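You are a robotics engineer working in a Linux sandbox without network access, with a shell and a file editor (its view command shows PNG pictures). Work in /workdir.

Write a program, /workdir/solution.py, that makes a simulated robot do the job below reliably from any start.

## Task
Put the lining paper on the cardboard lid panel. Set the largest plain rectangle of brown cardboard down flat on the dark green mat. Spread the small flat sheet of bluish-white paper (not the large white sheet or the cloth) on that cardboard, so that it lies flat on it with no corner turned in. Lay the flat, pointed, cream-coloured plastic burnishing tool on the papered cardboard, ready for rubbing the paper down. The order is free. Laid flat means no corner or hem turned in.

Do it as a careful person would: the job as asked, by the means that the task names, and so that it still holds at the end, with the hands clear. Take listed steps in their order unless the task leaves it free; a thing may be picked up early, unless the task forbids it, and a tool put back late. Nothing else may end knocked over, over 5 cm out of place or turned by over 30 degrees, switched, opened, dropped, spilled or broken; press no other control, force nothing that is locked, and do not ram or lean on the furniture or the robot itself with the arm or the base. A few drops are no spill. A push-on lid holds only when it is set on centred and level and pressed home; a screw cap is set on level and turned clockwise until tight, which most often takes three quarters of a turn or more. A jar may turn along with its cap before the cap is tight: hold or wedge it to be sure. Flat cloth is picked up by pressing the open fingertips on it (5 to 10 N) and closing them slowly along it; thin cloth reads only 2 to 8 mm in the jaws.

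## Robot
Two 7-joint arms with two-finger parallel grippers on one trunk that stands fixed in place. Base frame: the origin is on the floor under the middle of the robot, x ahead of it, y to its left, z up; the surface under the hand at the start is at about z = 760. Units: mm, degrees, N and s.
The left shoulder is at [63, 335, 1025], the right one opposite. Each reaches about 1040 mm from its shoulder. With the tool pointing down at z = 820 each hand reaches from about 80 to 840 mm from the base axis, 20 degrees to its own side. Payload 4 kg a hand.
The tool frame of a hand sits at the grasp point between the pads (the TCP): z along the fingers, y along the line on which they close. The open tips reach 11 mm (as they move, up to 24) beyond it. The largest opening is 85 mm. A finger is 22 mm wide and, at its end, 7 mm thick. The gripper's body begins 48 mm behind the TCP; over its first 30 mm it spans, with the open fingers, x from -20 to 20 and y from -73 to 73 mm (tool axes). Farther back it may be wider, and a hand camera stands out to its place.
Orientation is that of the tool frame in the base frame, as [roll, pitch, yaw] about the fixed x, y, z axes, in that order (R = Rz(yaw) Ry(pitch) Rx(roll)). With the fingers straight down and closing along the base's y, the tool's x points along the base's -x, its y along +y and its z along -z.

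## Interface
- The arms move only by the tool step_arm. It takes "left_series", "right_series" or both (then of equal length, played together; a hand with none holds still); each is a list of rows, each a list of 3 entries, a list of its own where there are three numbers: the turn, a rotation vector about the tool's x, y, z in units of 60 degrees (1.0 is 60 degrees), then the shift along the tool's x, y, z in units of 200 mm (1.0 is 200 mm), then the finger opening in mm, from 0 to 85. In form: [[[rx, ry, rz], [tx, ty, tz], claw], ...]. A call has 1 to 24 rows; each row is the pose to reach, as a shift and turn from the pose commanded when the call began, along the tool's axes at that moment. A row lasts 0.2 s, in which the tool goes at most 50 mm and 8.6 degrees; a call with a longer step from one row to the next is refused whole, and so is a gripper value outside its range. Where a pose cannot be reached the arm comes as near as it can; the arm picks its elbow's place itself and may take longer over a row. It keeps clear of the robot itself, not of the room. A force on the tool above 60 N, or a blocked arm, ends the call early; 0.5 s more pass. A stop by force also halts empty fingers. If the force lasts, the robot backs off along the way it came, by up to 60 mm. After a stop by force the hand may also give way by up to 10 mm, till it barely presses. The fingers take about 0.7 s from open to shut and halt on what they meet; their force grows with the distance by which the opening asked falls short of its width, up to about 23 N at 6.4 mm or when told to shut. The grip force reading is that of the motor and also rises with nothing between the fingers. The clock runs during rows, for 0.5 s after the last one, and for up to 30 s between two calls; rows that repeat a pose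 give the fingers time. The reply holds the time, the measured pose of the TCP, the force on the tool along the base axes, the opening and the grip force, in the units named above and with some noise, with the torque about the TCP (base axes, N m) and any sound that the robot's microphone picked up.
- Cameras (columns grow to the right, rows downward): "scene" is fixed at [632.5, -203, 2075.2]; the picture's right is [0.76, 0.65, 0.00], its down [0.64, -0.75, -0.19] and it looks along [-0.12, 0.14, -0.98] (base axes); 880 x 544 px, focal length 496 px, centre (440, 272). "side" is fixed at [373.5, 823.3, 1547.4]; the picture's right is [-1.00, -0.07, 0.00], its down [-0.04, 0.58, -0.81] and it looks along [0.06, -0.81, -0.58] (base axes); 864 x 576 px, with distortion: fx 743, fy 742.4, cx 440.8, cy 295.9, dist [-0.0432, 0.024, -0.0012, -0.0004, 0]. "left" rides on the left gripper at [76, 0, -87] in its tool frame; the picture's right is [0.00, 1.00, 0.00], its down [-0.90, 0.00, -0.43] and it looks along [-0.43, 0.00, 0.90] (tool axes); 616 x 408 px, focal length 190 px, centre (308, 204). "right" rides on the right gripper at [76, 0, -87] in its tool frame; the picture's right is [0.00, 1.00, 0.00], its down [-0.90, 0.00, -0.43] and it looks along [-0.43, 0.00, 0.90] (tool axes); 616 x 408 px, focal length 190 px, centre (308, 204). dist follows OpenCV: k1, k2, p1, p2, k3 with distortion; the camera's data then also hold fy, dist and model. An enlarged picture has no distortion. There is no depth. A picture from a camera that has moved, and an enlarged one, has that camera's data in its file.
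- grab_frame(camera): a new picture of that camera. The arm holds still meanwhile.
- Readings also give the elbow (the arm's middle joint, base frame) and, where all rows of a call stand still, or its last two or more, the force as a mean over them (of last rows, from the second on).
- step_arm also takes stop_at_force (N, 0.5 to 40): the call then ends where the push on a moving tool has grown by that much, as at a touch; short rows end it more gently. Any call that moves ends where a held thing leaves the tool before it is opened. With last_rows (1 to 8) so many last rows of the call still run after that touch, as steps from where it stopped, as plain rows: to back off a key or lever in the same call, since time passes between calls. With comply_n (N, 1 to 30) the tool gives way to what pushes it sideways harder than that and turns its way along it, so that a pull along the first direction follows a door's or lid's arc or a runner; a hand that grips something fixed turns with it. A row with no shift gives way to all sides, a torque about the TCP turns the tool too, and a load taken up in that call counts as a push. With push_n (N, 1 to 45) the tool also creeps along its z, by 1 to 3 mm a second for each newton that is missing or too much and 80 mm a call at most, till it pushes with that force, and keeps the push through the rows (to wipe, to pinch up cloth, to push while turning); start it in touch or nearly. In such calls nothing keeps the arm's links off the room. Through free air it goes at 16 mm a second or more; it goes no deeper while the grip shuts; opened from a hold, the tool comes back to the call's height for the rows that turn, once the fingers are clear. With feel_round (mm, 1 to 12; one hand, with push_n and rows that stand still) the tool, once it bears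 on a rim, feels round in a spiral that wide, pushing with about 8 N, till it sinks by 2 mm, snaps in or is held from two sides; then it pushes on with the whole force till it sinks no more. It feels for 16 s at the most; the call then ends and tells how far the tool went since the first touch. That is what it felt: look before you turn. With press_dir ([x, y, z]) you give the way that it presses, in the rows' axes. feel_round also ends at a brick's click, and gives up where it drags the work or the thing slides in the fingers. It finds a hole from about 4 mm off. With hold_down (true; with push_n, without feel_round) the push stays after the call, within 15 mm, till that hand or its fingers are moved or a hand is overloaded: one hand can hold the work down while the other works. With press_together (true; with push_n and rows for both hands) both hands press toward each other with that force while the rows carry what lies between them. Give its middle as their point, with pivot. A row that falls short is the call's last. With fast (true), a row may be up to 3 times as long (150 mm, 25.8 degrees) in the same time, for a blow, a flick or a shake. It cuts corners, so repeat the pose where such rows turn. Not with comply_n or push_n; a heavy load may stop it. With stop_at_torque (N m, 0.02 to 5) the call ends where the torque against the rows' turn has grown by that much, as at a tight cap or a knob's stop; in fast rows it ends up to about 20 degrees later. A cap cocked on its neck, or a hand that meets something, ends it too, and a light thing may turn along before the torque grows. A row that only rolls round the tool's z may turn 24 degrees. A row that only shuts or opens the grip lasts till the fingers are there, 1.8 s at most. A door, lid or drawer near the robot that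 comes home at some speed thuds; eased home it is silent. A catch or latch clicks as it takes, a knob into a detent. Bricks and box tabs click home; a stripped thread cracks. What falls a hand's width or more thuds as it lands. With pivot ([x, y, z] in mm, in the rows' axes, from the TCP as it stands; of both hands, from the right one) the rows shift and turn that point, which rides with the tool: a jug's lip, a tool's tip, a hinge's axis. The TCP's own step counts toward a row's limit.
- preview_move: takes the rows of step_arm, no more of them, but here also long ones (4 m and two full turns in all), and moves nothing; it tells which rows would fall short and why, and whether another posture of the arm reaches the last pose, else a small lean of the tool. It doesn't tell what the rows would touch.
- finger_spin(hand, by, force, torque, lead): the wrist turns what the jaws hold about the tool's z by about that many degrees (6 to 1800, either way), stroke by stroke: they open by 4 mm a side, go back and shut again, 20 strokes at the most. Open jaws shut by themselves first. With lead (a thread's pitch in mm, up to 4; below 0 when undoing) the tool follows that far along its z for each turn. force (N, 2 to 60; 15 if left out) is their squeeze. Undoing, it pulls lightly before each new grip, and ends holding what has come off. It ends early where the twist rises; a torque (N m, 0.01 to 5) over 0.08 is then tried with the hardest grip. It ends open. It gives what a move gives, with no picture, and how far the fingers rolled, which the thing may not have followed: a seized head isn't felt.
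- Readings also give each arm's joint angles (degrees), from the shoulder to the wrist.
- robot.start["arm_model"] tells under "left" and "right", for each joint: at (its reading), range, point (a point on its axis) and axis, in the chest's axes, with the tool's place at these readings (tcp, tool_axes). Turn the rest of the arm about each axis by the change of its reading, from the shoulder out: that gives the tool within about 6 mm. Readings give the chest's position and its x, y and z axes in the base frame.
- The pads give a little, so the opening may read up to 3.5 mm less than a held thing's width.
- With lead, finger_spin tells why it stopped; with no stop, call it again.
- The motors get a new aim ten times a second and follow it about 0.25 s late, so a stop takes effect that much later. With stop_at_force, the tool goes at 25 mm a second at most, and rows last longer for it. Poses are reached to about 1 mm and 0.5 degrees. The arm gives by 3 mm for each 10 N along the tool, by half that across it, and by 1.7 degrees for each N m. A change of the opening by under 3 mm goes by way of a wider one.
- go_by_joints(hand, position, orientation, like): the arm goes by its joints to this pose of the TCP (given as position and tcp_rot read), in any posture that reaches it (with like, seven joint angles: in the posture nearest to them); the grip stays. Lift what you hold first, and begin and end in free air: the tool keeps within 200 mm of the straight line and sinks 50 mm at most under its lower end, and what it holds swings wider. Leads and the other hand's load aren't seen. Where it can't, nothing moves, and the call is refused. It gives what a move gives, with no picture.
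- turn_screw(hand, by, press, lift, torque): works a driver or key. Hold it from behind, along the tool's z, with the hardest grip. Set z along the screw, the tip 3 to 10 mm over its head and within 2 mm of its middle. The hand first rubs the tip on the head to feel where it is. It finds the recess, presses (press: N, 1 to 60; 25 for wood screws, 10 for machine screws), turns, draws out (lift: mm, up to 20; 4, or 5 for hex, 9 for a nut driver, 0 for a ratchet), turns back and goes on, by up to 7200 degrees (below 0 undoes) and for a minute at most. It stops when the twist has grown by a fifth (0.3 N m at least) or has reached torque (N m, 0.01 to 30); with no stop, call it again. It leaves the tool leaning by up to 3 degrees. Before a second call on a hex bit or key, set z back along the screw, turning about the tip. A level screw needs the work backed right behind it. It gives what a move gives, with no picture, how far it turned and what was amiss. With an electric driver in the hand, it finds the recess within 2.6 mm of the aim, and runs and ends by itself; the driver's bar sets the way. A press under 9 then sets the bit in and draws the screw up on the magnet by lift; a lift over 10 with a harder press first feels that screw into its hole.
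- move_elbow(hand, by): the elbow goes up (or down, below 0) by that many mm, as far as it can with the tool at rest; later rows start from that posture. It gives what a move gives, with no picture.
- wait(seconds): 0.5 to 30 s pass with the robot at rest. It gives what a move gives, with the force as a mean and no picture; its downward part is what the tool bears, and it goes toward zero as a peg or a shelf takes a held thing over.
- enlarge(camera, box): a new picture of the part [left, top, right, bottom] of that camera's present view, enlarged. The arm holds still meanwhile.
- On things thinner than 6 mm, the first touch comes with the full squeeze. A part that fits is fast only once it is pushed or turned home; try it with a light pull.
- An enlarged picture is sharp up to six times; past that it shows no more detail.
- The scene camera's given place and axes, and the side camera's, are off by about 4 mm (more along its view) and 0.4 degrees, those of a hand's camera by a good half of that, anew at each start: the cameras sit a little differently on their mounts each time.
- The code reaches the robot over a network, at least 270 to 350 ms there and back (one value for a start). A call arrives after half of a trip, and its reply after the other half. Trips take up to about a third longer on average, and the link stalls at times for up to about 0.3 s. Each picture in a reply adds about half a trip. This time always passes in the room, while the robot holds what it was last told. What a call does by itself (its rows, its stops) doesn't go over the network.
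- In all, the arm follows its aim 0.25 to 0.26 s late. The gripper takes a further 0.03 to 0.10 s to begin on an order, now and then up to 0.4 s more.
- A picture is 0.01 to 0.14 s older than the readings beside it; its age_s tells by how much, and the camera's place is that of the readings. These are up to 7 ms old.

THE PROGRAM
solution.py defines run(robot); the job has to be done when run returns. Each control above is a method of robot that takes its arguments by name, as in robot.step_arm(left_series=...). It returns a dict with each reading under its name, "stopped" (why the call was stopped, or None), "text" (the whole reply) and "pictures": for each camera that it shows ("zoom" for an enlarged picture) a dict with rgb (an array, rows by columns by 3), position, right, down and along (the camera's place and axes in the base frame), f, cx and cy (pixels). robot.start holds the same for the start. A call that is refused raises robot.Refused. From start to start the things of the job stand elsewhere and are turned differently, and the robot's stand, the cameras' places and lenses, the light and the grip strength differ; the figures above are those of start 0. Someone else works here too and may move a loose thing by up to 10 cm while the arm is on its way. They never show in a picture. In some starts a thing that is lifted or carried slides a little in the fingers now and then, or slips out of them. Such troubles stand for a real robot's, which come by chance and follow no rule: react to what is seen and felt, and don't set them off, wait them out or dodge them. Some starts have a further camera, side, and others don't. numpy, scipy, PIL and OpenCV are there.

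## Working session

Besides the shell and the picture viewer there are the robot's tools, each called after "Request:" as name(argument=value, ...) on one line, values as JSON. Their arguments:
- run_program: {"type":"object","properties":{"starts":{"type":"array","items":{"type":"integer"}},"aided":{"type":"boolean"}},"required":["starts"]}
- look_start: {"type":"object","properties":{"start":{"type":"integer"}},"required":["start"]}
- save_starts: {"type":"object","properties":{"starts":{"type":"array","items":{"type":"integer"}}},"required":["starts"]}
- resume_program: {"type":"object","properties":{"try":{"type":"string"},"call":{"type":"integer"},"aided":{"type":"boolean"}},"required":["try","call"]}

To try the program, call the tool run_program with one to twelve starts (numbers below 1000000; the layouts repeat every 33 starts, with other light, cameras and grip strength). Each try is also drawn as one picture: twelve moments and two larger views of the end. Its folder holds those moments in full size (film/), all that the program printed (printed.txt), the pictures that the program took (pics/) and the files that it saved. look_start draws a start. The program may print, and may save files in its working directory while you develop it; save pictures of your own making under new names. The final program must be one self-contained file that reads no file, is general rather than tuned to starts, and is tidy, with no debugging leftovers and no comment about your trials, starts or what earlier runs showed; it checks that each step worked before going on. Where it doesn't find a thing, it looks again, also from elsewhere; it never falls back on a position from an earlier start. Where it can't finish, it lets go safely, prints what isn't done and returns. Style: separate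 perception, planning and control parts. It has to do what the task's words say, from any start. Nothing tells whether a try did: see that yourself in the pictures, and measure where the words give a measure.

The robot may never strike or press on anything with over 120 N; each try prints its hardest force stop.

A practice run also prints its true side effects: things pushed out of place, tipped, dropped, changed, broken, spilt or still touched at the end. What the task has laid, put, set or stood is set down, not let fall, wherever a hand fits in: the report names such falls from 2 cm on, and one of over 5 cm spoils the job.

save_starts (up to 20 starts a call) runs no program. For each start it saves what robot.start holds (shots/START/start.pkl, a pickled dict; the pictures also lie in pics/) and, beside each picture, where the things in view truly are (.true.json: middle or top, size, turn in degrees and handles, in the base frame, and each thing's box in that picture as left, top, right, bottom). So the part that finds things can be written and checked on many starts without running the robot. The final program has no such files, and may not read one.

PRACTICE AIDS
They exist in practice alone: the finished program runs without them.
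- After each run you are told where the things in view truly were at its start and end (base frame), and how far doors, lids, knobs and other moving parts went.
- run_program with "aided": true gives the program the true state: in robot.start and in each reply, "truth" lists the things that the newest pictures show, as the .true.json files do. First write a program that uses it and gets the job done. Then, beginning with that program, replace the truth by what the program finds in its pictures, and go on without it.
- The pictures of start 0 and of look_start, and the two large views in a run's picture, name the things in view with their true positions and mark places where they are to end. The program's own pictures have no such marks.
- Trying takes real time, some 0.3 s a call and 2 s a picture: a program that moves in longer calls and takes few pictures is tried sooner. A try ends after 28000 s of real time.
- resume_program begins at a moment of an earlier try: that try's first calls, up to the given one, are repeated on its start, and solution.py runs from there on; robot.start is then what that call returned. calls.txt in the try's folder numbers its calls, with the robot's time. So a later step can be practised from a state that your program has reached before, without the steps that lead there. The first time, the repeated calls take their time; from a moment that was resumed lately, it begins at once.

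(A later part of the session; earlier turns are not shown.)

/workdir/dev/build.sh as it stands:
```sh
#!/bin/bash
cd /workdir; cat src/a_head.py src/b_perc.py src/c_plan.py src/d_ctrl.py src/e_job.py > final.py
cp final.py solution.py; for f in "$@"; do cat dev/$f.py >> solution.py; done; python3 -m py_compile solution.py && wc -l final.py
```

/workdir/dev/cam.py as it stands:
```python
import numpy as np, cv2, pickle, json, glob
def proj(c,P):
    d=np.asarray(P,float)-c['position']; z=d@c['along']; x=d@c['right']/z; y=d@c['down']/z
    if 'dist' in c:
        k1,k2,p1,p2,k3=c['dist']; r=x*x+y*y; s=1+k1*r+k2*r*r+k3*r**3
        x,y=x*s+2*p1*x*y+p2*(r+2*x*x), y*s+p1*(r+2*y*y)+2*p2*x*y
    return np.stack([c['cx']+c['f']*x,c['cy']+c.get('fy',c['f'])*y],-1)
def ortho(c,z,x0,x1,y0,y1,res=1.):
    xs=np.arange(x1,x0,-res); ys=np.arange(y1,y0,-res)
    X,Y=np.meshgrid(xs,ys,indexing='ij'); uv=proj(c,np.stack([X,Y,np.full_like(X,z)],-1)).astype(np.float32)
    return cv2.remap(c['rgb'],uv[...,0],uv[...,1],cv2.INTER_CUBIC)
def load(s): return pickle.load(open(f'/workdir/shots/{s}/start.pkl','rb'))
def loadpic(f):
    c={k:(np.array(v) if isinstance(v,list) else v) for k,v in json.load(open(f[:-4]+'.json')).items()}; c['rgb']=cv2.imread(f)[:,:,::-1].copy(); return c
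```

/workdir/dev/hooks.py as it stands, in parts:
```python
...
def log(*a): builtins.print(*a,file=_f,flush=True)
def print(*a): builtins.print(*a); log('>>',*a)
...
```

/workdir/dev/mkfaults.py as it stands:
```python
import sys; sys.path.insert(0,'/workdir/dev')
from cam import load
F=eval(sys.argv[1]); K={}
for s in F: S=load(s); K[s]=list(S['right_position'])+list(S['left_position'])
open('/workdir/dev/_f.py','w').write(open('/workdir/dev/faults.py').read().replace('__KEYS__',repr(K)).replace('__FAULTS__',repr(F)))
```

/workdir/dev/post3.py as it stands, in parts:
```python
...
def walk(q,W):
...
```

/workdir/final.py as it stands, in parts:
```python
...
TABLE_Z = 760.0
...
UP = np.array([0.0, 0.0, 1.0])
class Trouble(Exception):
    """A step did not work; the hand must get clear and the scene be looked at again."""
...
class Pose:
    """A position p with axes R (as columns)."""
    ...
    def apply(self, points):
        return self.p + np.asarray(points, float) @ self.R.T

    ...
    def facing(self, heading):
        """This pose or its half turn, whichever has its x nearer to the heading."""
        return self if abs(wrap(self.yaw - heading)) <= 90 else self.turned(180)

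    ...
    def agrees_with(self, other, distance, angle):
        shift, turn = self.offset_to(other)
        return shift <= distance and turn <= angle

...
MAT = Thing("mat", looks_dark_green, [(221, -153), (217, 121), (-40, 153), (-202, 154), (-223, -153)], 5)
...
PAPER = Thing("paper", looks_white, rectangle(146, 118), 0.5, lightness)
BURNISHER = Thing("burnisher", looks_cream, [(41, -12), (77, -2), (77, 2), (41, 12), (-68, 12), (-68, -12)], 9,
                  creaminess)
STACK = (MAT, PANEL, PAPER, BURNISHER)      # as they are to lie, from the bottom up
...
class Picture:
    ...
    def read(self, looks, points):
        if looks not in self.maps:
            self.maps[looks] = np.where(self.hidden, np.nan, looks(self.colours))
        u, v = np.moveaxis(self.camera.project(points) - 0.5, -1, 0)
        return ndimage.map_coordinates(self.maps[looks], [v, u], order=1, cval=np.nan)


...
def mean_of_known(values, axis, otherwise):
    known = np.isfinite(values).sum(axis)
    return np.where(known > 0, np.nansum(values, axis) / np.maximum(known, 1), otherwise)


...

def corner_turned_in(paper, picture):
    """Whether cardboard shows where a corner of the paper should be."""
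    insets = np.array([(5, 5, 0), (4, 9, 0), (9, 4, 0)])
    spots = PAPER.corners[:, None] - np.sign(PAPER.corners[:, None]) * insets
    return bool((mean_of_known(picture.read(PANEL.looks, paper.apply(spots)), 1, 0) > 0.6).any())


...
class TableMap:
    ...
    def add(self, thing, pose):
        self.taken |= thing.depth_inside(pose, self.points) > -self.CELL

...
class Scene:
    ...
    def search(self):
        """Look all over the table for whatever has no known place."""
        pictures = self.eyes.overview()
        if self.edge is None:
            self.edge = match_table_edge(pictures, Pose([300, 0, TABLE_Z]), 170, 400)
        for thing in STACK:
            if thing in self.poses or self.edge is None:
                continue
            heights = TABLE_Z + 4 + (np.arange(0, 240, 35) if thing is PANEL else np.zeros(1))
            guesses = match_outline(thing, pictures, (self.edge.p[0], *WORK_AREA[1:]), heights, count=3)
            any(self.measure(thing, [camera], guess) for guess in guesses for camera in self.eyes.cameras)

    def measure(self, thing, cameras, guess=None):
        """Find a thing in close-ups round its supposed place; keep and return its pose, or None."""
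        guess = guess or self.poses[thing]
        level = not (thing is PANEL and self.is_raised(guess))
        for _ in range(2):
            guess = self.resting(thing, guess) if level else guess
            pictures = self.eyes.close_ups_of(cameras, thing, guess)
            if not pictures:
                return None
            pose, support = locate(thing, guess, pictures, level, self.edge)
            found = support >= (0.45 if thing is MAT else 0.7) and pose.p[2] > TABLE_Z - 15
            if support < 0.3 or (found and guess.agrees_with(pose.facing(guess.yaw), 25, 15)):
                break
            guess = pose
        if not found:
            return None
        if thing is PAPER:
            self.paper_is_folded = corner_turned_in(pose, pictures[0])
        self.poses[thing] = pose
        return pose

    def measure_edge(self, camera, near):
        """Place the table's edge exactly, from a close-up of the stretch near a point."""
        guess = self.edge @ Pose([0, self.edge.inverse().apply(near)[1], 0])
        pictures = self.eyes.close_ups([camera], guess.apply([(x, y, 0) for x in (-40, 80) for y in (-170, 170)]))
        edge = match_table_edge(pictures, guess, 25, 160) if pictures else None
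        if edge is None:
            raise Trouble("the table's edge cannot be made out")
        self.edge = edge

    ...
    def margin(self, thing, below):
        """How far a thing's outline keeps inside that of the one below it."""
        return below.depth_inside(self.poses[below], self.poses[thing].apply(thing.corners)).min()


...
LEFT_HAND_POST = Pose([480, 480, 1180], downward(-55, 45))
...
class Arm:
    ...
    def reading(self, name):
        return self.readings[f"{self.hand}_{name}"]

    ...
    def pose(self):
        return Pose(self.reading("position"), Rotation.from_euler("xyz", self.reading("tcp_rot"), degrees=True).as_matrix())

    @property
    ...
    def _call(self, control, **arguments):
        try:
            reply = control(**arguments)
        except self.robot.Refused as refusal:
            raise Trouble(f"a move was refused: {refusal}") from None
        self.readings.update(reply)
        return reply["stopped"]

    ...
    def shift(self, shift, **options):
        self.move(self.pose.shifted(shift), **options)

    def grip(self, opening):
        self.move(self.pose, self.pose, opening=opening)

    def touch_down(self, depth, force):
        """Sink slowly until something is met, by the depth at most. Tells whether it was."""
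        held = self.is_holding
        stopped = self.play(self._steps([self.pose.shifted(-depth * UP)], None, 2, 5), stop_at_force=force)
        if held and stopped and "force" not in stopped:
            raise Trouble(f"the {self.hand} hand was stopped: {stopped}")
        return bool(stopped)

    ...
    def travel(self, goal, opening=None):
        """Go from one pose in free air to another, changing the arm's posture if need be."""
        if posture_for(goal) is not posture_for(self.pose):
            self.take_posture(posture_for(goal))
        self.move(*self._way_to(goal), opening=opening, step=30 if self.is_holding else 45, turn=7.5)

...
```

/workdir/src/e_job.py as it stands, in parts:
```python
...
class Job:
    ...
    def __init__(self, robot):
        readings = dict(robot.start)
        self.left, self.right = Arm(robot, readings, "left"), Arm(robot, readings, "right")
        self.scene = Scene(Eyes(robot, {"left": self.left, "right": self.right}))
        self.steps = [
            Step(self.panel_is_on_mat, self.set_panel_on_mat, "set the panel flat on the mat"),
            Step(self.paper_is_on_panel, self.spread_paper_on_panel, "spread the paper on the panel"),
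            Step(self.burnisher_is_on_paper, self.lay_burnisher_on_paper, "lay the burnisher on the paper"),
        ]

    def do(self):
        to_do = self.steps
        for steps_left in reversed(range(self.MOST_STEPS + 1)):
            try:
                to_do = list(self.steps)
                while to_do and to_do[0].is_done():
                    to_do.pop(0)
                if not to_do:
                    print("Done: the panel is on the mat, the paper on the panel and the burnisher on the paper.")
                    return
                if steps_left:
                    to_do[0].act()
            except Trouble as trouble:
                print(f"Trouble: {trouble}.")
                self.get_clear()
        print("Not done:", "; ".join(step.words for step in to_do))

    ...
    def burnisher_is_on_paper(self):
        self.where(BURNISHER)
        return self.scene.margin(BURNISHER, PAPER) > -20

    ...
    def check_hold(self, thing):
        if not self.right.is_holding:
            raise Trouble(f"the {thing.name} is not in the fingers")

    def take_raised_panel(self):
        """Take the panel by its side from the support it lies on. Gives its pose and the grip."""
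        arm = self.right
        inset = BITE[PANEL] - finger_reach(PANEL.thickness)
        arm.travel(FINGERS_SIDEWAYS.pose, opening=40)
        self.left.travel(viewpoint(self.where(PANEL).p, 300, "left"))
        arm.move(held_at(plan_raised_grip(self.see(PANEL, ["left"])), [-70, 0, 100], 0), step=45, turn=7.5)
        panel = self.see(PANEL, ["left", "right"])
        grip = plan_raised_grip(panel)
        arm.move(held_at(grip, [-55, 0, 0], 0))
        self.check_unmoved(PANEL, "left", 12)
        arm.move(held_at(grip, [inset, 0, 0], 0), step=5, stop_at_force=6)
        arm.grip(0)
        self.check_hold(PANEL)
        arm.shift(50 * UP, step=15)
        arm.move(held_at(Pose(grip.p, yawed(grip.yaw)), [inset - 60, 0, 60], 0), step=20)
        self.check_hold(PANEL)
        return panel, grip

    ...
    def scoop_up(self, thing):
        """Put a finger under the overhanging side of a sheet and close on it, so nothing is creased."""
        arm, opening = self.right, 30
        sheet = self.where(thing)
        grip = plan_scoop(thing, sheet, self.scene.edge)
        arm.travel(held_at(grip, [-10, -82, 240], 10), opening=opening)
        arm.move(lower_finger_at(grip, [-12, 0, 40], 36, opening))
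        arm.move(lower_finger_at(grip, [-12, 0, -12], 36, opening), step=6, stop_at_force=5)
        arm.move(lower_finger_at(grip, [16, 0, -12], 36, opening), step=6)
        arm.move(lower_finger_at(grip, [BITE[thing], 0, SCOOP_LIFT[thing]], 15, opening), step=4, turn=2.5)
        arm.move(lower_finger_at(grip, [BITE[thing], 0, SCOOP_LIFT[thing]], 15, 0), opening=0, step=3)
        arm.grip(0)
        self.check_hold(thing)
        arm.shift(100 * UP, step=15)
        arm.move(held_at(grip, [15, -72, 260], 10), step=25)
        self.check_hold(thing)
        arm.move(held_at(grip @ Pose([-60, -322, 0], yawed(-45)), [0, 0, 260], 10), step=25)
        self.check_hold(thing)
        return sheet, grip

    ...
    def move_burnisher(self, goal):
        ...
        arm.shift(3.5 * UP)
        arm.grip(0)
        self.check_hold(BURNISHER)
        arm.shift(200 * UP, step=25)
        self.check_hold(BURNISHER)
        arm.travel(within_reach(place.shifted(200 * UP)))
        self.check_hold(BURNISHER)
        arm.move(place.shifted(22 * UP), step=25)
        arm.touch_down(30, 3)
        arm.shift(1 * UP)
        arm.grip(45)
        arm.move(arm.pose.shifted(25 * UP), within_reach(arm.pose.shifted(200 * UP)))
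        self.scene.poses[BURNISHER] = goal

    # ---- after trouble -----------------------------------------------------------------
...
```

```bash
cd /workdir && python3 - <<'E'
import re
def sub(f,a,b):
    s=open(f).read(); assert s.count(a)==1,(f,a,s.count(a)); open(f,'w').write(s.replace(a,b))
P='src/b_perc.py'; J='src/e_job.py'; C='src/d_ctrl.py'
sub(P,'''def corner_turned_in(paper, picture):''','''def is_filled(thing, pose, picture):
    """Whether the thing's colour fills its outline, which a strip of bare table between two things does not."""
    return mean_of_known(picture.read(thing.looks, pose.apply(thing.rim * [0.9, 0.6, 0])), 0, 0) > 0.7


def corner_turned_in(paper, picture):''')
sub(P,'''        for thing in STACK:
            if thing in self.poses or self.edge is None:''','''        for below, thing in zip((None, *STACK), STACK):
            if thing in self.poses or self.edge is None:''')
sub(P,'''heights, count=3)
''','''heights, count=3)
            if below in self.poses:
                guesses.append(self.poses[below])
''')
sub(P,'''        if not found:
            return None
        if thing is PAPER:''','''        if not found or (thing is BURNISHER and not is_filled(thing, pose, pictures[0])):
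            return None
        if thing is PAPER:''')
sub(C,'''        try:
            reply = control(**arguments)
        except self.robot.Refused as refusal:
            raise Trouble(f"a move was refused: {refusal}") from None
        self.readings.update(reply)''','''        reply = control(**arguments)
        self.readings.update(reply)''')
sub(C,'''        return Pose(self.reading("position"), Rotation.from_euler("xyz", self.reading("tcp_rot"), degrees=True).as_matrix())
''','''        axes = Rotation.from_euler("xyz", self.reading("tcp_rot"), degrees=True).as_matrix()
        return Pose(self.reading("position"), axes)
''')
sub(J,'''"right": self.right}))
''','''"right": self.right}))
        self.troubles = (Trouble, robot.Refused)
        self.burnisher_was_set_down = True
''')
sub(J,'''            except Trouble as trouble:
                print(f"Trouble: {trouble}.")''','''            except self.troubles as trouble:
                print(f"Trouble: {trouble}.")''')
sub(J,'''        except Trouble as trouble:
            print(f"Trouble while''','''        except self.troubles as trouble:
            print(f"Trouble while''')
sub(J,'''        return self.scene.margin(BURNISHER, PAPER) > -20''','''        return self.burnisher_was_set_down and self.scene.margin(BURNISHER, PAPER) > -20''')
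sub(J,'''        arm.grip(0)
        self.check_hold(BURNISHER)
''','''        arm.grip(0)
        self.burnisher_was_set_down = False
        self.check_hold(BURNISHER)
''')
sub(J,'''        arm.touch_down(30, 3)
        arm.shift(1 * UP)
        arm.grip(45)
''','''        arm.touch_down(30, 3)
        self.check_hold(BURNISHER)
        arm.shift(1 * UP)
        arm.grip(45)
        self.burnisher_was_set_down = True
''')
sub(J,'''step=25)
            self.left.travel(LEFT_HAND_POST)
''','''step=25)
            arm.grip(85)
            self.left.travel(LEFT_HAND_POST)
''')
E
dev/build.sh; awk 'length>118{print FILENAME": "FNR": "length}' final.py; python3 - <<'E'
import ast,re
s=open('/workdir/final.py').read(); t=ast.parse(s)
names=set()
for n in ast.walk(t):
    if isinstance(n,(ast.FunctionDef,ast.ClassDef)): names.add(n.name)
    elif isinstance(n,ast.Assign):
        for x in n.targets:
            for y in ast.walk(x):
                if isinstance(y,ast.Name): names.add(y.id)
                if isinstance(y,ast.Attribute): names.add(y.attr)
    elif isinstance(n,(ast.Import,ast.ImportFrom)):
        for a in n.names: names.add(a.asname or a.name)
    elif isinstance(n,ast.arg): names.add(n.arg)
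print([n for n in names if len(re.findall(r'\b'+n+r'\b',s))<2])
# unused locals/args per function
for f in ast.walk(t):
    if isinstance(f,ast.FunctionDef):
        st={a.arg for a in ast.walk(f.args) if isinstance(a,ast.arg)}|{x.id for x in ast.walk(f) if isinstance(x,ast.Name) and isinstance(x.ctx,ast.Store)}
        ld={x.id for x in ast.walk(f) if isinstance(x,ast.Name) and isinstance(x.ctx,ast.Load)}
        if st-ld-{'_'}: print(f.name,st-ld-{'_'})
E
```

```text
1231 final.py
['__matmul__', 'run']
```

```bash
cd /workdir && python3 dev/mkfaults.py "{28:[{'in':'move_burnisher','call':9,'share':0.85}],26:[{'in':'move_burnisher','call':9,'share':0.95}],24:[]}" && dev/build.sh hooks _f
```

```text
1231 final.py
```

Request:
run_program(starts=[28,26,24], aided=true)

```text
start 28: the program ran to its end; ended at 281 s after 143 calls; force stops 0; side effects: burnisher was dropped, not set down; picture: runs/017_start28/film.png
truly, at the start (base frame, mm): lid panel middle [469.0, 180.0, 909.0], turned 0.0 degrees; craft mat middle [779.0, -114.0, 764.0], turned -90.0 degrees; lining paper middle [460.0, -150.0, 760.0]; lid panel top [469.0, 180.0, 911.0], turned 0.0 degrees; burnisher middle [426.0, -312.0, 764.0], turned -79.0 degrees; keepsake box lid middle [497.0, 180.0, 888.0], turned to -0.0 degrees (shut 0.0, open 110.0); keepsake box middle [501.0, 180.0, 822.0], turned -90.0 degrees; keepsake box drawer middle [483.0, 180.0, 782.0], slid to -0.0 (shut 0.0, open 95.0)
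truly, at the end (base frame, mm): lid panel middle [751.0, -164.0, 767.0], turned -90.0 degrees; craft mat middle [779.0, -114.0, 764.0], turned -90.0 degrees; lining paper middle [752.0, -170.0, 769.0]; lid panel top [751.0, -164.0, 768.0], turned -90.0 degrees; burnisher middle [755.0, -169.0, 773.0], turned 49.0 degrees; foam strip middle [614.0, -63.0, 761.0], turned 84.0 degrees; straightedge middle [696.0, -339.0, 761.0], turned 174.0 degrees; desk pad middle [807.0, -113.0, 768.0], turned -90.0 degrees; cardboard offcut middle [649.0, -409.0, 761.0], turned -90.0 degrees; white paint cap middle [632.0, -479.0, 824.0], turned 130.0 degrees; glitter lid middle [871.0, -380.0, 829.0], turned -90.0 degrees; lime paint cap middle [604.0, -477.0, 806.0], turned 140.0 degrees; paint bottle middle [632.0, -479.0, 793.0], turned 130.0 degrees; trinket box middle [871.0, -375.0, 797.0], turned -90.0 degrees; bow middle [489.0, -412.0, 765.0], turned -95.0 degrees; red lid middle [737.0, -494.0, 826.0], turned -90.0 degrees
truly, parts that move: keepsake box lid turns from 0 (shut) to 110 (open) degrees: -0 at the start, -0 to -0 on the way, -0 at the end; keepsake box drawer slides from 0 (shut) to 95 (open) mm: -0 at the start, -0 to -0 on the way, 0 at the end; punch lever turns from 0 (shut) to 26 (open) degrees: -0 at the start, -0 to -0 on the way, -0 at the end
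Trouble: the right hand was stopped: stopped in row 3 (right hand): what was held has left the fingers.
Done: the panel is on the mat, the paper on the panel and the burnisher on the paper.

start 26: the program ran to its end; ended at 299 s after 153 calls; force stops 0; side effects: none; picture: runs/017_start26/film.png
truly, at the start (base frame, mm): lid panel middle [469.0, 230.0, 909.0], turned 0.0 degrees; craft mat middle [779.0, -63.0, 764.0], turned -90.0 degrees; lining paper middle [461.0, -100.0, 760.0]; lid panel top [469.0, 230.0, 911.0], turned 0.0 degrees; burnisher middle [407.0, -178.0, 765.0], turned 179.0 degrees; keepsake box lid middle [497.0, 230.0, 888.0], turned to -0.0 degrees (shut 0.0, open 110.0); keepsake box middle [501.0, 230.0, 822.0], turned -90.0 degrees
truly, at the end (base frame, mm): lid panel middle [764.0, -101.0, 767.0], turned -91.0 degrees; craft mat middle [779.0, -63.0, 764.0], turned -90.0 degrees; lining paper middle [770.0, -97.0, 769.0]; lid panel top [764.0, -101.0, 768.0], turned -91.0 degrees; burnisher middle [774.0, -93.0, 773.0], turned 47.0 degrees; foam strip middle [614.0, -13.0, 761.0], turned 84.0 degrees; desk pad middle [807.0, -62.0, 768.0], turned -90.0 degrees; straightedge middle [696.0, -289.0, 761.0], turned 174.0 degrees; glitter lid middle [871.0, -330.0, 829.0], turned -90.0 degrees; cardboard offcut middle [649.0, -359.0, 761.0], turned -90.0 degrees; trinket box middle [871.0, -324.0, 797.0], turned -90.0 degrees; white paint cap middle [632.0, -429.0, 824.0], turned 130.0 degrees; lime paint cap middle [604.0, -427.0, 806.0], turned 140.0 degrees; red lid middle [737.0, -444.0, 826.0], turned -90.0 degrees; paint bottle middle [632.0, -429.0, 793.0], turned 130.0 degrees; paint bottle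 middle [604.0, -427.0, 784.0], turned 140.0 degrees
truly, parts that move: keepsake box lid turns from 0 (shut) to 110 (open) degrees: -0 at the start, -0 to -0 on the way, -0 at the end; punch lever turns from 0 (shut) to 26 (open) degrees: -0 at the start, -0 to -0 on the way, -0 at the end; keepsake box drawer slides from 0 (shut) to 95 (open) mm: -0 at the start, -0 to -0 on the way, 0 at the end
Trouble: the right hand was stopped: stopped in row 3 (right hand): what was held has left the fingers.
Done: the panel is on the mat, the paper on the panel and the burnisher on the paper.

start 24: the program ran to its end; ended at 244 s after 117 calls; force stops 0; side effects: none; picture: runs/017_start24/film.png
truly, at the start (base frame, mm): lid panel middle [469.0, 230.0, 909.0], turned 0.0 degrees; craft mat middle [779.0, -64.0, 764.0], turned -90.0 degrees; lining paper middle [460.0, -100.0, 760.0]; lid panel top [469.0, 230.0, 911.0], turned 0.0 degrees; burnisher middle [260.0, -231.0, 764.0], turned 174.0 degrees; keepsake box lid middle [497.0, 230.0, 888.0], turned to -0.0 degrees (shut 0.0, open 110.0); foam strip middle [614.0, -13.0, 761.0], turned 84.0 degrees; keepsake box middle [501.0, 230.0, 822.0], turned -90.0 degrees
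truly, at the end (base frame, mm): lid panel middle [761.0, -108.0, 767.0], turned -91.0 degrees; craft mat middle [779.0, -64.0, 764.0], turned -90.0 degrees; lining paper middle [760.0, -112.0, 769.0]; lid panel top [761.0, -108.0, 768.0], turned -91.0 degrees; burnisher middle [763.0, -109.0, 773.0], turned 47.0 degrees; foam strip middle [614.0, -13.0, 761.0], turned 84.0 degrees; straightedge middle [696.0, -289.0, 761.0], turned 174.0 degrees; desk pad middle [807.0, -63.0, 768.0], turned -90.0 degrees; cardboard offcut middle [649.0, -359.0, 761.0], turned -90.0 degrees; glitter lid middle [871.0, -330.0, 829.0], turned -90.0 degrees; white paint cap middle [632.0, -429.0, 824.0], turned 130.0 degrees; lime paint cap middle [604.0, -427.0, 806.0], turned 140.0 degrees; trinket box middle [871.0, -325.0, 797.0], turned -90.0 degrees; paint bottle middle [632.0, -429.0, 793.0], turned 130.0 degrees; red lid middle [737.0, -444.0, 826.0], turned -90.0 degrees; paint bottle middle [604.0, -427.0, 784.0], turned 140.0 degrees
truly, parts that move: keepsake box lid turns from 0 (shut) to 110 (open) degrees: -0 at the start, -0 to -0 on the way, -0 at the end; punch lever turns from 0 (shut) to 26 (open) degrees: -0 at the start, -0 to -0 on the way, -0 at the end; keepsake box drawer slides from 0 (shut) to 95 (open) mm: -0 at the start, -0 to -0 on the way, 0 at the end
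Done: the panel is on the mat, the paper on the panel and the burnisher on the paper.
```

```bash
cd /workdir && for s in 28 26; do echo "=== $s"; awk '/FAULT/{f=1} f' runs/017_start$s/log.txt | grep -E "FAULT|>>|SEE|STOP" | cut -c1-150 | head -30; done; grep -E "burnisher" runs/017_start24/log.txt | cut -c1-150 | head -30
```

```text
=== 28
FAULT {'in': 'move_burnisher', 'call': 9, 'share': 0.85, 'n': 9, 'done': True}
>> Trouble: the right hand was stopped: stopped in row 3 (right hand): what was held has left the fingers.
  115 SEE mat ['right'] sup=[0.8, 0.8, 0.32, 0.32] [ 775.7 -113.4  762.5] yaw=91.1 tilt=0.0 err=[-3.3  0.6 -1.5] dyaw=1.1 
  116 SEE panel ['right'] sup=[1.0, 1.0] [ 751.3 -165.9  767. ] yaw=90.7 tilt=0.0 err=[ 0.3 -1.9  0. ] dyaw=0.7 
  117 SEE paper ['right'] sup=[0.98, 0.97] [ 750.7 -171.9  769.2] yaw=88.5 tilt=0.0 err=[-0.3 -1.9  0.2] dyaw=0.0 
  118 SEE burnisher ['right'] sup=[1.0, 1.0, 0.79, 0.73] [ 738.  -196.3  774. ] yaw=30.8 tilt=0.0 err=[ 0.9 -2.   1. ] dyaw=-0.2 
  120 SEE burnisher ['right'] sup=[1.0, 1.0, 0.77, 0.82] [ 736.5 -195.9  774. ] yaw=30.9 tilt=0.0 err=[-0.7 -1.6  1. ] dyaw=-0.1 
  126 SEE burnisher ['right'] sup=[1.0, 1.0, 0.68, 0.81] [ 737.4 -196.   774. ] yaw=30.8 tilt=0.0 err=[ 0.2 -1.7  1. ] dyaw=-0.2 
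  128 SEE burnisher ['right'] sup=[0.8, 0.8, 0.3, 0.66, 0.65, 0.32] [ 737.6 -196.1  774. ] yaw=30.8 tilt=0.0 err=[ 0.5 -1.8  1. ] dyaw=-0.2 
130 r move_burnisher/touch_down t=260 p=[ 735.9 -195.9  792.8] rot=[180. -25.  31.] w=49.9 gf=0.1 F=[0.4, -0.3, 1.2] q=[ -4.  54. -20.  79.  12.  26. 
136 r move_burnisher/touch_down t=272 p=[ 750.6 -173.7  795.9] rot=[180. -25.  50.] w=23.3 gf=31.9 F=[-0.2, 0.2, 1.9] q=[ -7.  60. -28.  68.  10.  37.
  141 SEE panel ['right'] sup=[1.0, 1.0] [ 750.4 -165.4  767. ] yaw=90.7 tilt=0.0 err=[-0.6 -1.4  0. ] dyaw=0.7 
  142 SEE paper ['right'] sup=[1.0, 1.0] [ 750.7 -171.5  769.2] yaw=88.3 tilt=0.0 err=[-1.3 -1.5  0.2] dyaw=0.0 
  143 SEE burnisher ['right'] sup=[1.0, 1.0, 0.47, 0.68, 0.73, 0.58] [ 751.8 -172.9  774. ] yaw=49.5 tilt=0.0 err=[-0.2 -0.5  1. ] dyaw=0.5 
>> Done: the panel is on the mat, the paper on the panel and the burnisher on the paper.
=== 26
FAULT {'in': 'move_burnisher', 'call': 9, 'share': 0.95, 'n': 9, 'done': True}
>> Trouble: the right hand was stopped: stopped in row 3 (right hand): what was held has left the fingers.
  76 SEE mat ['right'] sup=[0.46, 0.49] [772.5 -66.7 762.5] yaw=90.1 tilt=0.0 err=[-6.5 -3.7 -1.5] dyaw=0.1 
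  77 SEE panel ['right'] sup=[0.99, 0.99, 0.36] [768.  -97.1 767. ] yaw=89.0 tilt=0.0 err=[5.  4.9 0. ] dyaw=0.0 
  78 SEE paper ['right'] sup=[1.0, 1.0] [462.9 -94.6 760.2] yaw=89.7 tilt=0.0 err=[1.9 5.4 0.2] dyaw=0.0 
  79 SEE burnisher ['right'] sup=[1.0, 1.0, 0.84, 0.84] [ 320.8 -388.9  764.5] yaw=114.9 tilt=0.0 err=[-0.1  2.2  0.5] dyaw=-0.1 
  82 SEE paper ['right'] sup=[1.0, 1.0] [462.7 -99.6 760.2] yaw=89.7 tilt=0.0 err=[1.7 0.4 0.2] dyaw=0.0 
  89 SEE burnisher ['right'] sup=[0.0, 0.0] None  TRUE [319.0, -387.0, 764.0] 115.0 0 None
  90 SEE burnisher ['left'] sup=[1.0, 1.0, 0.46, 0.88, 0.9, 0.68] [ 321.6 -392.3  764.5] yaw=114.7 tilt=0.0 err=[ 0.7 -1.2  0.5] dyaw=-0.3 
  92 SEE paper ['right'] sup=[1.0, 1.0] [461.5 -98.5 760.2] yaw=89.7 tilt=0.0 err=[0.5 1.5 0.2] dyaw=0.0 
94 r drag/touch_down t=167 p=[463.4 -84.8 777.1] rot=[-180.   -0.   90.] w=69.9 gf=0.2 F=[-0.1, 0.3, 0.1] q=[ 26.  43.  -9. 100.   9.  38.  51.] el=[ 
  100 SEE paper ['right'] sup=[0.95, 0.55, 0.0] [218.9 261.6 760.2] yaw=0.1 tilt=0.0 err=[ 1.9 -0.4  2.2] dyaw=0.0 
  116 SEE panel ['left'] sup=[1.0, 1.0] [762.9 -99.7 767. ] yaw=89.2 tilt=0.0 err=[-0.1  2.3  0. ] dyaw=0.2 
121 r slip_out/touch_down t=237 p=[715.2 -58.  803.2] rot=[-128.   -0.  -91.] w=39.5 gf=0.1 F=[0.5, -0.3, -0.4] q=[ 38.  55.   7.  96. -58. -28. -63.]
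  127 SEE panel ['right'] sup=[1.0, 1.0] [ 765.8 -101.   767. ] yaw=89.0 tilt=0.0 err=[1.8 0.  0. ] dyaw=0.0 
  128 SEE paper ['right'] sup=[1.0, 1.0] [771.7 -96.2 769.2] yaw=86.3 tilt=0.0 err=[ 1.7 -0.2  0.2] dyaw=0.0 
  130 SEE burnisher ['right'] sup=[1.0, 1.0, 0.28, 0.84, 0.82, 0.45] [ 321.9 -391.2  764.5] yaw=115.0 tilt=0.0 err=[ 1.  -0.1  0.5] dyaw=-0.0 
  136 SEE burnisher ['right'] sup=[1.0, 1.0, 0.55, 0.82, 0.84, 0.59] [ 319.9 -387.9  764.5] yaw=114.9 tilt=0.0 err=[-1.   3.2  0.5] dyaw=-0.1 
  138 SEE burnisher ['right'] sup=[0.83, 0.83, 0.36, 0.66, 0.68, 0.5] [ 319.9 -388.5  764.5] yaw=114.9 tilt=0.0 err=[-1.   2.6  0.5] dyaw=-0.1 
140 r move_burnisher/touch_down t=273 p=[ 323.3 -392.8  783.9] rot=[180. -25. 115.] w=49.8 gf=0.5 F=[-0.1, -0.8, 0.2] q=[-34.  38.  -6. 122. -16.  42.
146 r move_burnisher/touch_down t=290 p=[769.9 -97.4 796.1] rot=[-180.  -25.   47.] w=23.2 gf=34.8 F=[-0.1, 0.0, 0.9] q=[ 13.  60.   2.  60. -24.  41.
  151 SEE panel ['right'] sup=[1.0, 1.0] [ 765.7 -100.7  767. ] yaw=89.1 tilt=0.0 err=[1.7 0.3 0. ] dyaw=0.1 
  152 SEE paper ['right'] sup=[1.0, 1.0] [771.5 -96.4 769.2] yaw=86.2 tilt=0.0 err=[1.5 0.6 0.2] dyaw=0.0 
  153 SEE burnisher ['right'] sup=[1.0, 1.0, 0.53, 0.84, 0.79, 0.58] [773.7 -95.8 774. ] yaw=47.0 tilt=0.0 err=[2.8 0.5 1. ] dyaw=0.0 
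>> Done: the panel is on the mat, the paper on the panel and the burnisher on the paper.
  10 SEE burnisher ['right'] sup=[0.98, 0.81, 0.34, 0.81, 0.98, 0.57] [ 264.9 -233.9  764.5] yaw=173.7 tilt=0.0 err=[ 0.4 -2.4  0.5] dyaw=-0.3 
  53 SEE burnisher ['right'] sup=[0.49, 0.47, 0.42, 0.46, 0.49, 0.49, 0.42, 0.46, 0.46, 0.44] None  TRUE [260.0, -231.0, 764.0] 174.0 0 None
  54 SEE burnisher ['left'] sup=[1.0, 1.0, 0.46, 0.84, 0.85, 0.56] [ 261.  -235.9  764.5] yaw=174.9 tilt=0.0 err=[-3.5 -4.6  0.5] dyaw=0.9 
  94 SEE burnisher ['right'] sup=[1.0, 0.81, 0.48, 0.74, 1.0, 0.47] [ 261.7 -232.1  764.5] yaw=173.5 tilt=0.0 err=[-2.8 -0.6  0.5] dyaw=-0.5 
99 r move_burnisher/travel t=212 p=[ 358.5 -242.2  992.8] rot=[180. -25. 174.] w=49.7 gf=0.3 F=[0.1, 0.0, -0.1] q=[ -2.  23. -16.  95.  -3.  87. 160.]
  100 SEE burnisher ['right'] sup=[1.0, 1.0, 0.46, 0.76, 0.79, 0.53] [ 264.7 -233.1  764.5] yaw=173.6 tilt=0.0 err=[ 0.3 -1.6  0.5] dyaw=-0.4 
101 r lay_burnisher_on_paper/move_burnisher t=216 p=[ 261.1 -233.9  840.1] rot=[-180.  -25.  174.] w=49.7 gf=0.0 F=[0.5, -0.1, 1.0] q=[  2.  29. -16. 
  102 SEE burnisher ['right'] sup=[0.76, 0.76, 0.48, 0.61, 0.59, 0.53] [ 265.5 -232.7  764.5] yaw=173.3 tilt=0.0 err=[ 1.1 -1.2  0.5] dyaw=-0.7 
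103 r lay_burnisher_on_paper/move_burnisher t=217 p=[ 262.8 -231.9  790. ] rot=[-180.  -25.  174.] w=49.7 gf=0.0 F=[-0.3, -0.1, 0.5] q=[  3.  37. -15.
104 r move_burnisher/touch_down t=219 p=[ 264.8 -231.8  783.8] rot=[-180.  -25.  174.] w=49.7 gf=0.9 F=[-0.4, 0.6, 0.5] q=[  3.  38. -15. 126.  -0.  4
105 r move_burnisher/shift t=220 p=[ 264.4 -231.9  787.6] rot=[-180.  -25.  174.] w=49.7 gf=0.0 F=[0.3, -0.1, 0.0] q=[  3.  37. -15. 126.  -0.  42. 15
106 r move_burnisher/grip t=222 p=[ 264.3 -232.   787.5] rot=[-180.  -25.  174.] w=23.1 gf=37.8 F=[-0.1, 0.8, 0.1] q=[  2.  37. -15. 126.  -0.  42. 15
107 r move_burnisher/shift t=225 p=[ 264.6 -231.8  987.3] rot=[-180.  -25.  174.] w=23.1 gf=38.3 F=[-0.3, -0.5, -1.0] q=[ -4.  12. -21. 111.  -6.  80.
108 r move_burnisher/travel t=230 p=[ 757.8 -111.   991.5] rot=[-180.  -25.   47.] w=23.1 gf=37.5 F=[-0.3, 0.9, -0.8] q=[ 15.  47.  10.  50. -25.  65.
109 r lay_burnisher_on_paper/move_burnisher t=232 p=[ 759.5 -112.   816.6] rot=[-180.  -25.   47.] w=23.1 gf=37.6 F=[0.2, 0.5, 0.4] q=[ 14.  57.   6. 
110 r move_burnisher/touch_down t=236 p=[ 759.4 -111.9  796.1] rot=[-180.  -25.   47.] w=23.1 gf=37.6 F=[0.3, 1.2, 0.5] q=[ 14.  58.   5.  64. -30.  4
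111 r move_burnisher/shift t=237 p=[ 759.2 -112.2  796.6] rot=[-180.  -25.   47.] w=23.1 gf=37.7 F=[0.3, -1.2, -0.1] q=[ 14.  58.   5.  64. -30.  40. 
112 r move_burnisher/grip t=238 p=[ 758.5 -111.6  797.3] rot=[-180.  -25.   47.] w=45.9 gf=0.1 F=[0.3, 0.3, -0.4] q=[ 14.  58.   5.  65. -30.  40.  55
113 r lay_burnisher_on_paper/move_burnisher t=240 p=[ 757.3 -111.6  996.1] rot=[-180.  -25.   47.] w=45.9 gf=0.0 F=[-0.6, -0.2, 0.5] q=[ 15.  47.   9.
  117 SEE burnisher ['right'] sup=[1.0, 1.0, 0.46, 0.77, 0.79, 0.56] [ 759.4 -110.9  774. ] yaw=46.9 tilt=0.0 err=[-0.5  1.4  1. ] dyaw=-0.1 
>> Done: the panel is on the mat, the paper on the panel and the burnisher on the paper.
```

```bash
cd /workdir && python3 - <<'E'
import re,glob
for run in sorted(glob.glob('runs/01[4-7]_*')):
    L=open(run+'/log.txt').read().splitlines(); o=[]
    for i,l in enumerate(L):
        if 'SEE burnisher' in l and i and re.search(r'move_burnisher t=.*p=\[ *\S+ +\S+ +8[0-9][0-9]',L[i-1]):
            rot=re.search(r'rot=\[(.*?)\]',L[i-1])[1].split()
            o.append((rot[1],max(eval(re.search(r'sup=(\[.*?\])',l)[1]))))
    print(run[5:],o[:3],end='; ')
E
```

```text
014_start33 [('-25.', 0.9)]; 014_start34 [('-25.', 0.9)]; 014_start35 [('-25.', 0.8)]; 014_start36 [('-25.', 0.8)]; 014_start37 [('-25.', 0.95)]; 014_start38 [('-25.', 0.9)]; 014_start39 [('-25.', 0.9)]; 014_start40 [('-25.', 0.9), ('-25.', 0.92)]; 014_start41 [('-25.', 0.95)]; 014_start42 [('-25.', 0.95)]; 014_start43 [('-25.', 0.86)]; 014_start44 [('-25.', 0.9)]; 015_start45 [('-35.', 0.83)]; 015_start46 [('-25.', 0.87)]; 015_start51 [('-25.', 0.8)]; 015_start52 [('-25.', 0.75)]; 015_start54 [('-25.', 0.8)]; 015_start55 [('-25.', 0.83)]; 015_start56 [('-25.', 0.8)]; 015_start57 [('-25.', 0.86), ('-25.', 0.9), ('-25.', 0.86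)]; 015_start62 [('-25.', 0.83), ('-25.', 0.83)]; 015_start63 [('-25.', 0.83)]; 015_start64 [('-25.', 0.83)]; 015_start65 [('-25.', 0.87)]; 016_start0 [('-25.', 0.8)]; 016_start1 [('-25.', 0.83)]; 016_start15 [('-25.', 0.83)]; 016_start16 [('-25.', 0.83)]; 016_start17 [('-25.', 0.83)]; 016_start2 [('-25.', 0.8)]; 016_start20 [('-35.', 0.76)]; 016_start25 [('-25.', 0.8)]; 016_start27 [('-25.', 0.82), ('-25.', 0.83)]; 016_start28 [('-25.', 0.8), ('-25.', 0.83)]; 016_start3 [('-25.', 0.83)]; 016_start4 [('-25.', 0.8)]; 017_start24 [('-25.', 0.76)]; 017_start26 [('-25.', 0.87), ('-25.', 0.83)]; 017_start28 [('-25.', 0.8), ('-25.', 0.8)]; 
```

```bash
cd /workdir && python3 - <<'E'
def sub(f,a,b):
    s=open(f).read(); assert s.count(a)==1,(f,a,s.count(a)); open(f,'w').write(s.replace(a,b))
P='src/b_perc.py'
sub(P,'''            found = support >= (0.45 if thing is MAT else 0.7) and pose.p[2] > TABLE_Z - 15
''','''            found = support >= self.support_needed(thing, pose) and pose.p[2] > TABLE_Z - 15
''')
sub(P,'''    def measure_edge(self, camera, near):''','''    def support_needed(self, thing, pose):
        """The share of its rim that must be found: less for the irregular mat, or to confirm a known place."""
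        known = self.poses.get(thing)
        if thing is MAT:
            return 0.45
        return 0.58 if known and known.agrees_with(pose.facing(known.yaw), 6, 4) else 0.7

    def measure_edge(self, camera, near):''')
E
dev/build.sh; cmp final.py solution.py && echo pure; grep -nE "open\(|truth|start ?[0-9]|debug|TODO" solution.py; grep -n "def measure" -A32 solution.py | head -60
```

```text
1238 final.py
pure
512:    def measure(self, thing, cameras, guess=None):
513-        """Find a thing in close-ups round its supposed place; keep and return its pose, or None."""
514-        guess = guess or self.poses[thing]
515-        level = not (thing is PANEL and self.is_raised(guess))
516-        for _ in range(2):
517-            guess = self.resting(thing, guess) if level else guess
518-            pictures = self.eyes.close_ups_of(cameras, thing, guess)
519-            if not pictures:
520-                return None
521-            pose, support = locate(thing, guess, pictures, level, self.edge)
522-            found = support >= self.support_needed(thing, pose) and pose.p[2] > TABLE_Z - 15
523-            if support < 0.3 or (found and guess.agrees_with(pose.facing(guess.yaw), 25, 15)):
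524-                break
525-            guess = pose
526-        if not found or (thing is BURNISHER and not is_filled(thing, pose, pictures[0])):
527-            return None
528-        if thing is PAPER:
529-            self.paper_is_folded = corner_turned_in(pose, pictures[0])
530-        self.poses[thing] = pose
531-        return pose
532-
533-    def support_needed(self, thing, pose):
534-        """The share of its rim that must be found: less for the irregular mat, or to confirm a known place."""
535-        known = self.poses.get(thing)
536-        if thing is MAT:
537-            return 0.45
538-        return 0.58 if known and known.agrees_with(pose.facing(known.yaw), 6, 4) else 0.7
539-
540:    def measure_edge(self, camera, near):
541-        """Place the table's edge exactly, from a close-up of the stretch near a point."""
542-        guess = self.edge @ Pose([0, self.edge.inverse().apply(near)[1], 0])
543-        pictures = self.eyes.close_ups([camera], guess.apply([(x, y, 0) for x in (-40, 80) for y in (-170, 170)]))
544-        edge = match_table_edge(pictures, guess, 25, 160) if pictures else None
545-        if edge is None:
546-            raise Trouble("the table's edge cannot be made out")
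547-        self.edge = edge
548-
549-    def table_map(self):
550-        return TableMap(self.eyes.overview(), self.edge)
551-
552-    @staticmethod
553-    def is_raised(pose):
554-        return pose.p[2] > TABLE_Z + 22
555-
556-    def resting(self, thing, pose):
557-        """The pose made level, at the height of whatever is known to lie under its middle."""
558-        z = TABLE_Z
559-        for below in STACK[:STACK.index(thing)]:
560-            place = self.poses.get(below)
561-            if place and not self.is_raised(place) and below.depth_inside(place, pose.p) > 0:
562-                z = max(z, place.p[2] + below.thickness / 2)
563-        return Pose([*pose.p[:2], z + thing.thickness / 2], yawed(pose.yaw))
564-
565-    def lies_on(self, thing, below):
566-        """Whether a thing's middle is over the one that belongs below it."""
567-        return below.depth_inside(self.poses[below], self.poses[thing].p) > 0
568-
569-    def margin(self, thing, below):
570-        """How far a thing's outline keeps inside that of the one below it."""
571-        return below.depth_inside(self.poses[below], self.poses[thing].apply(thing.corners)).min()
```

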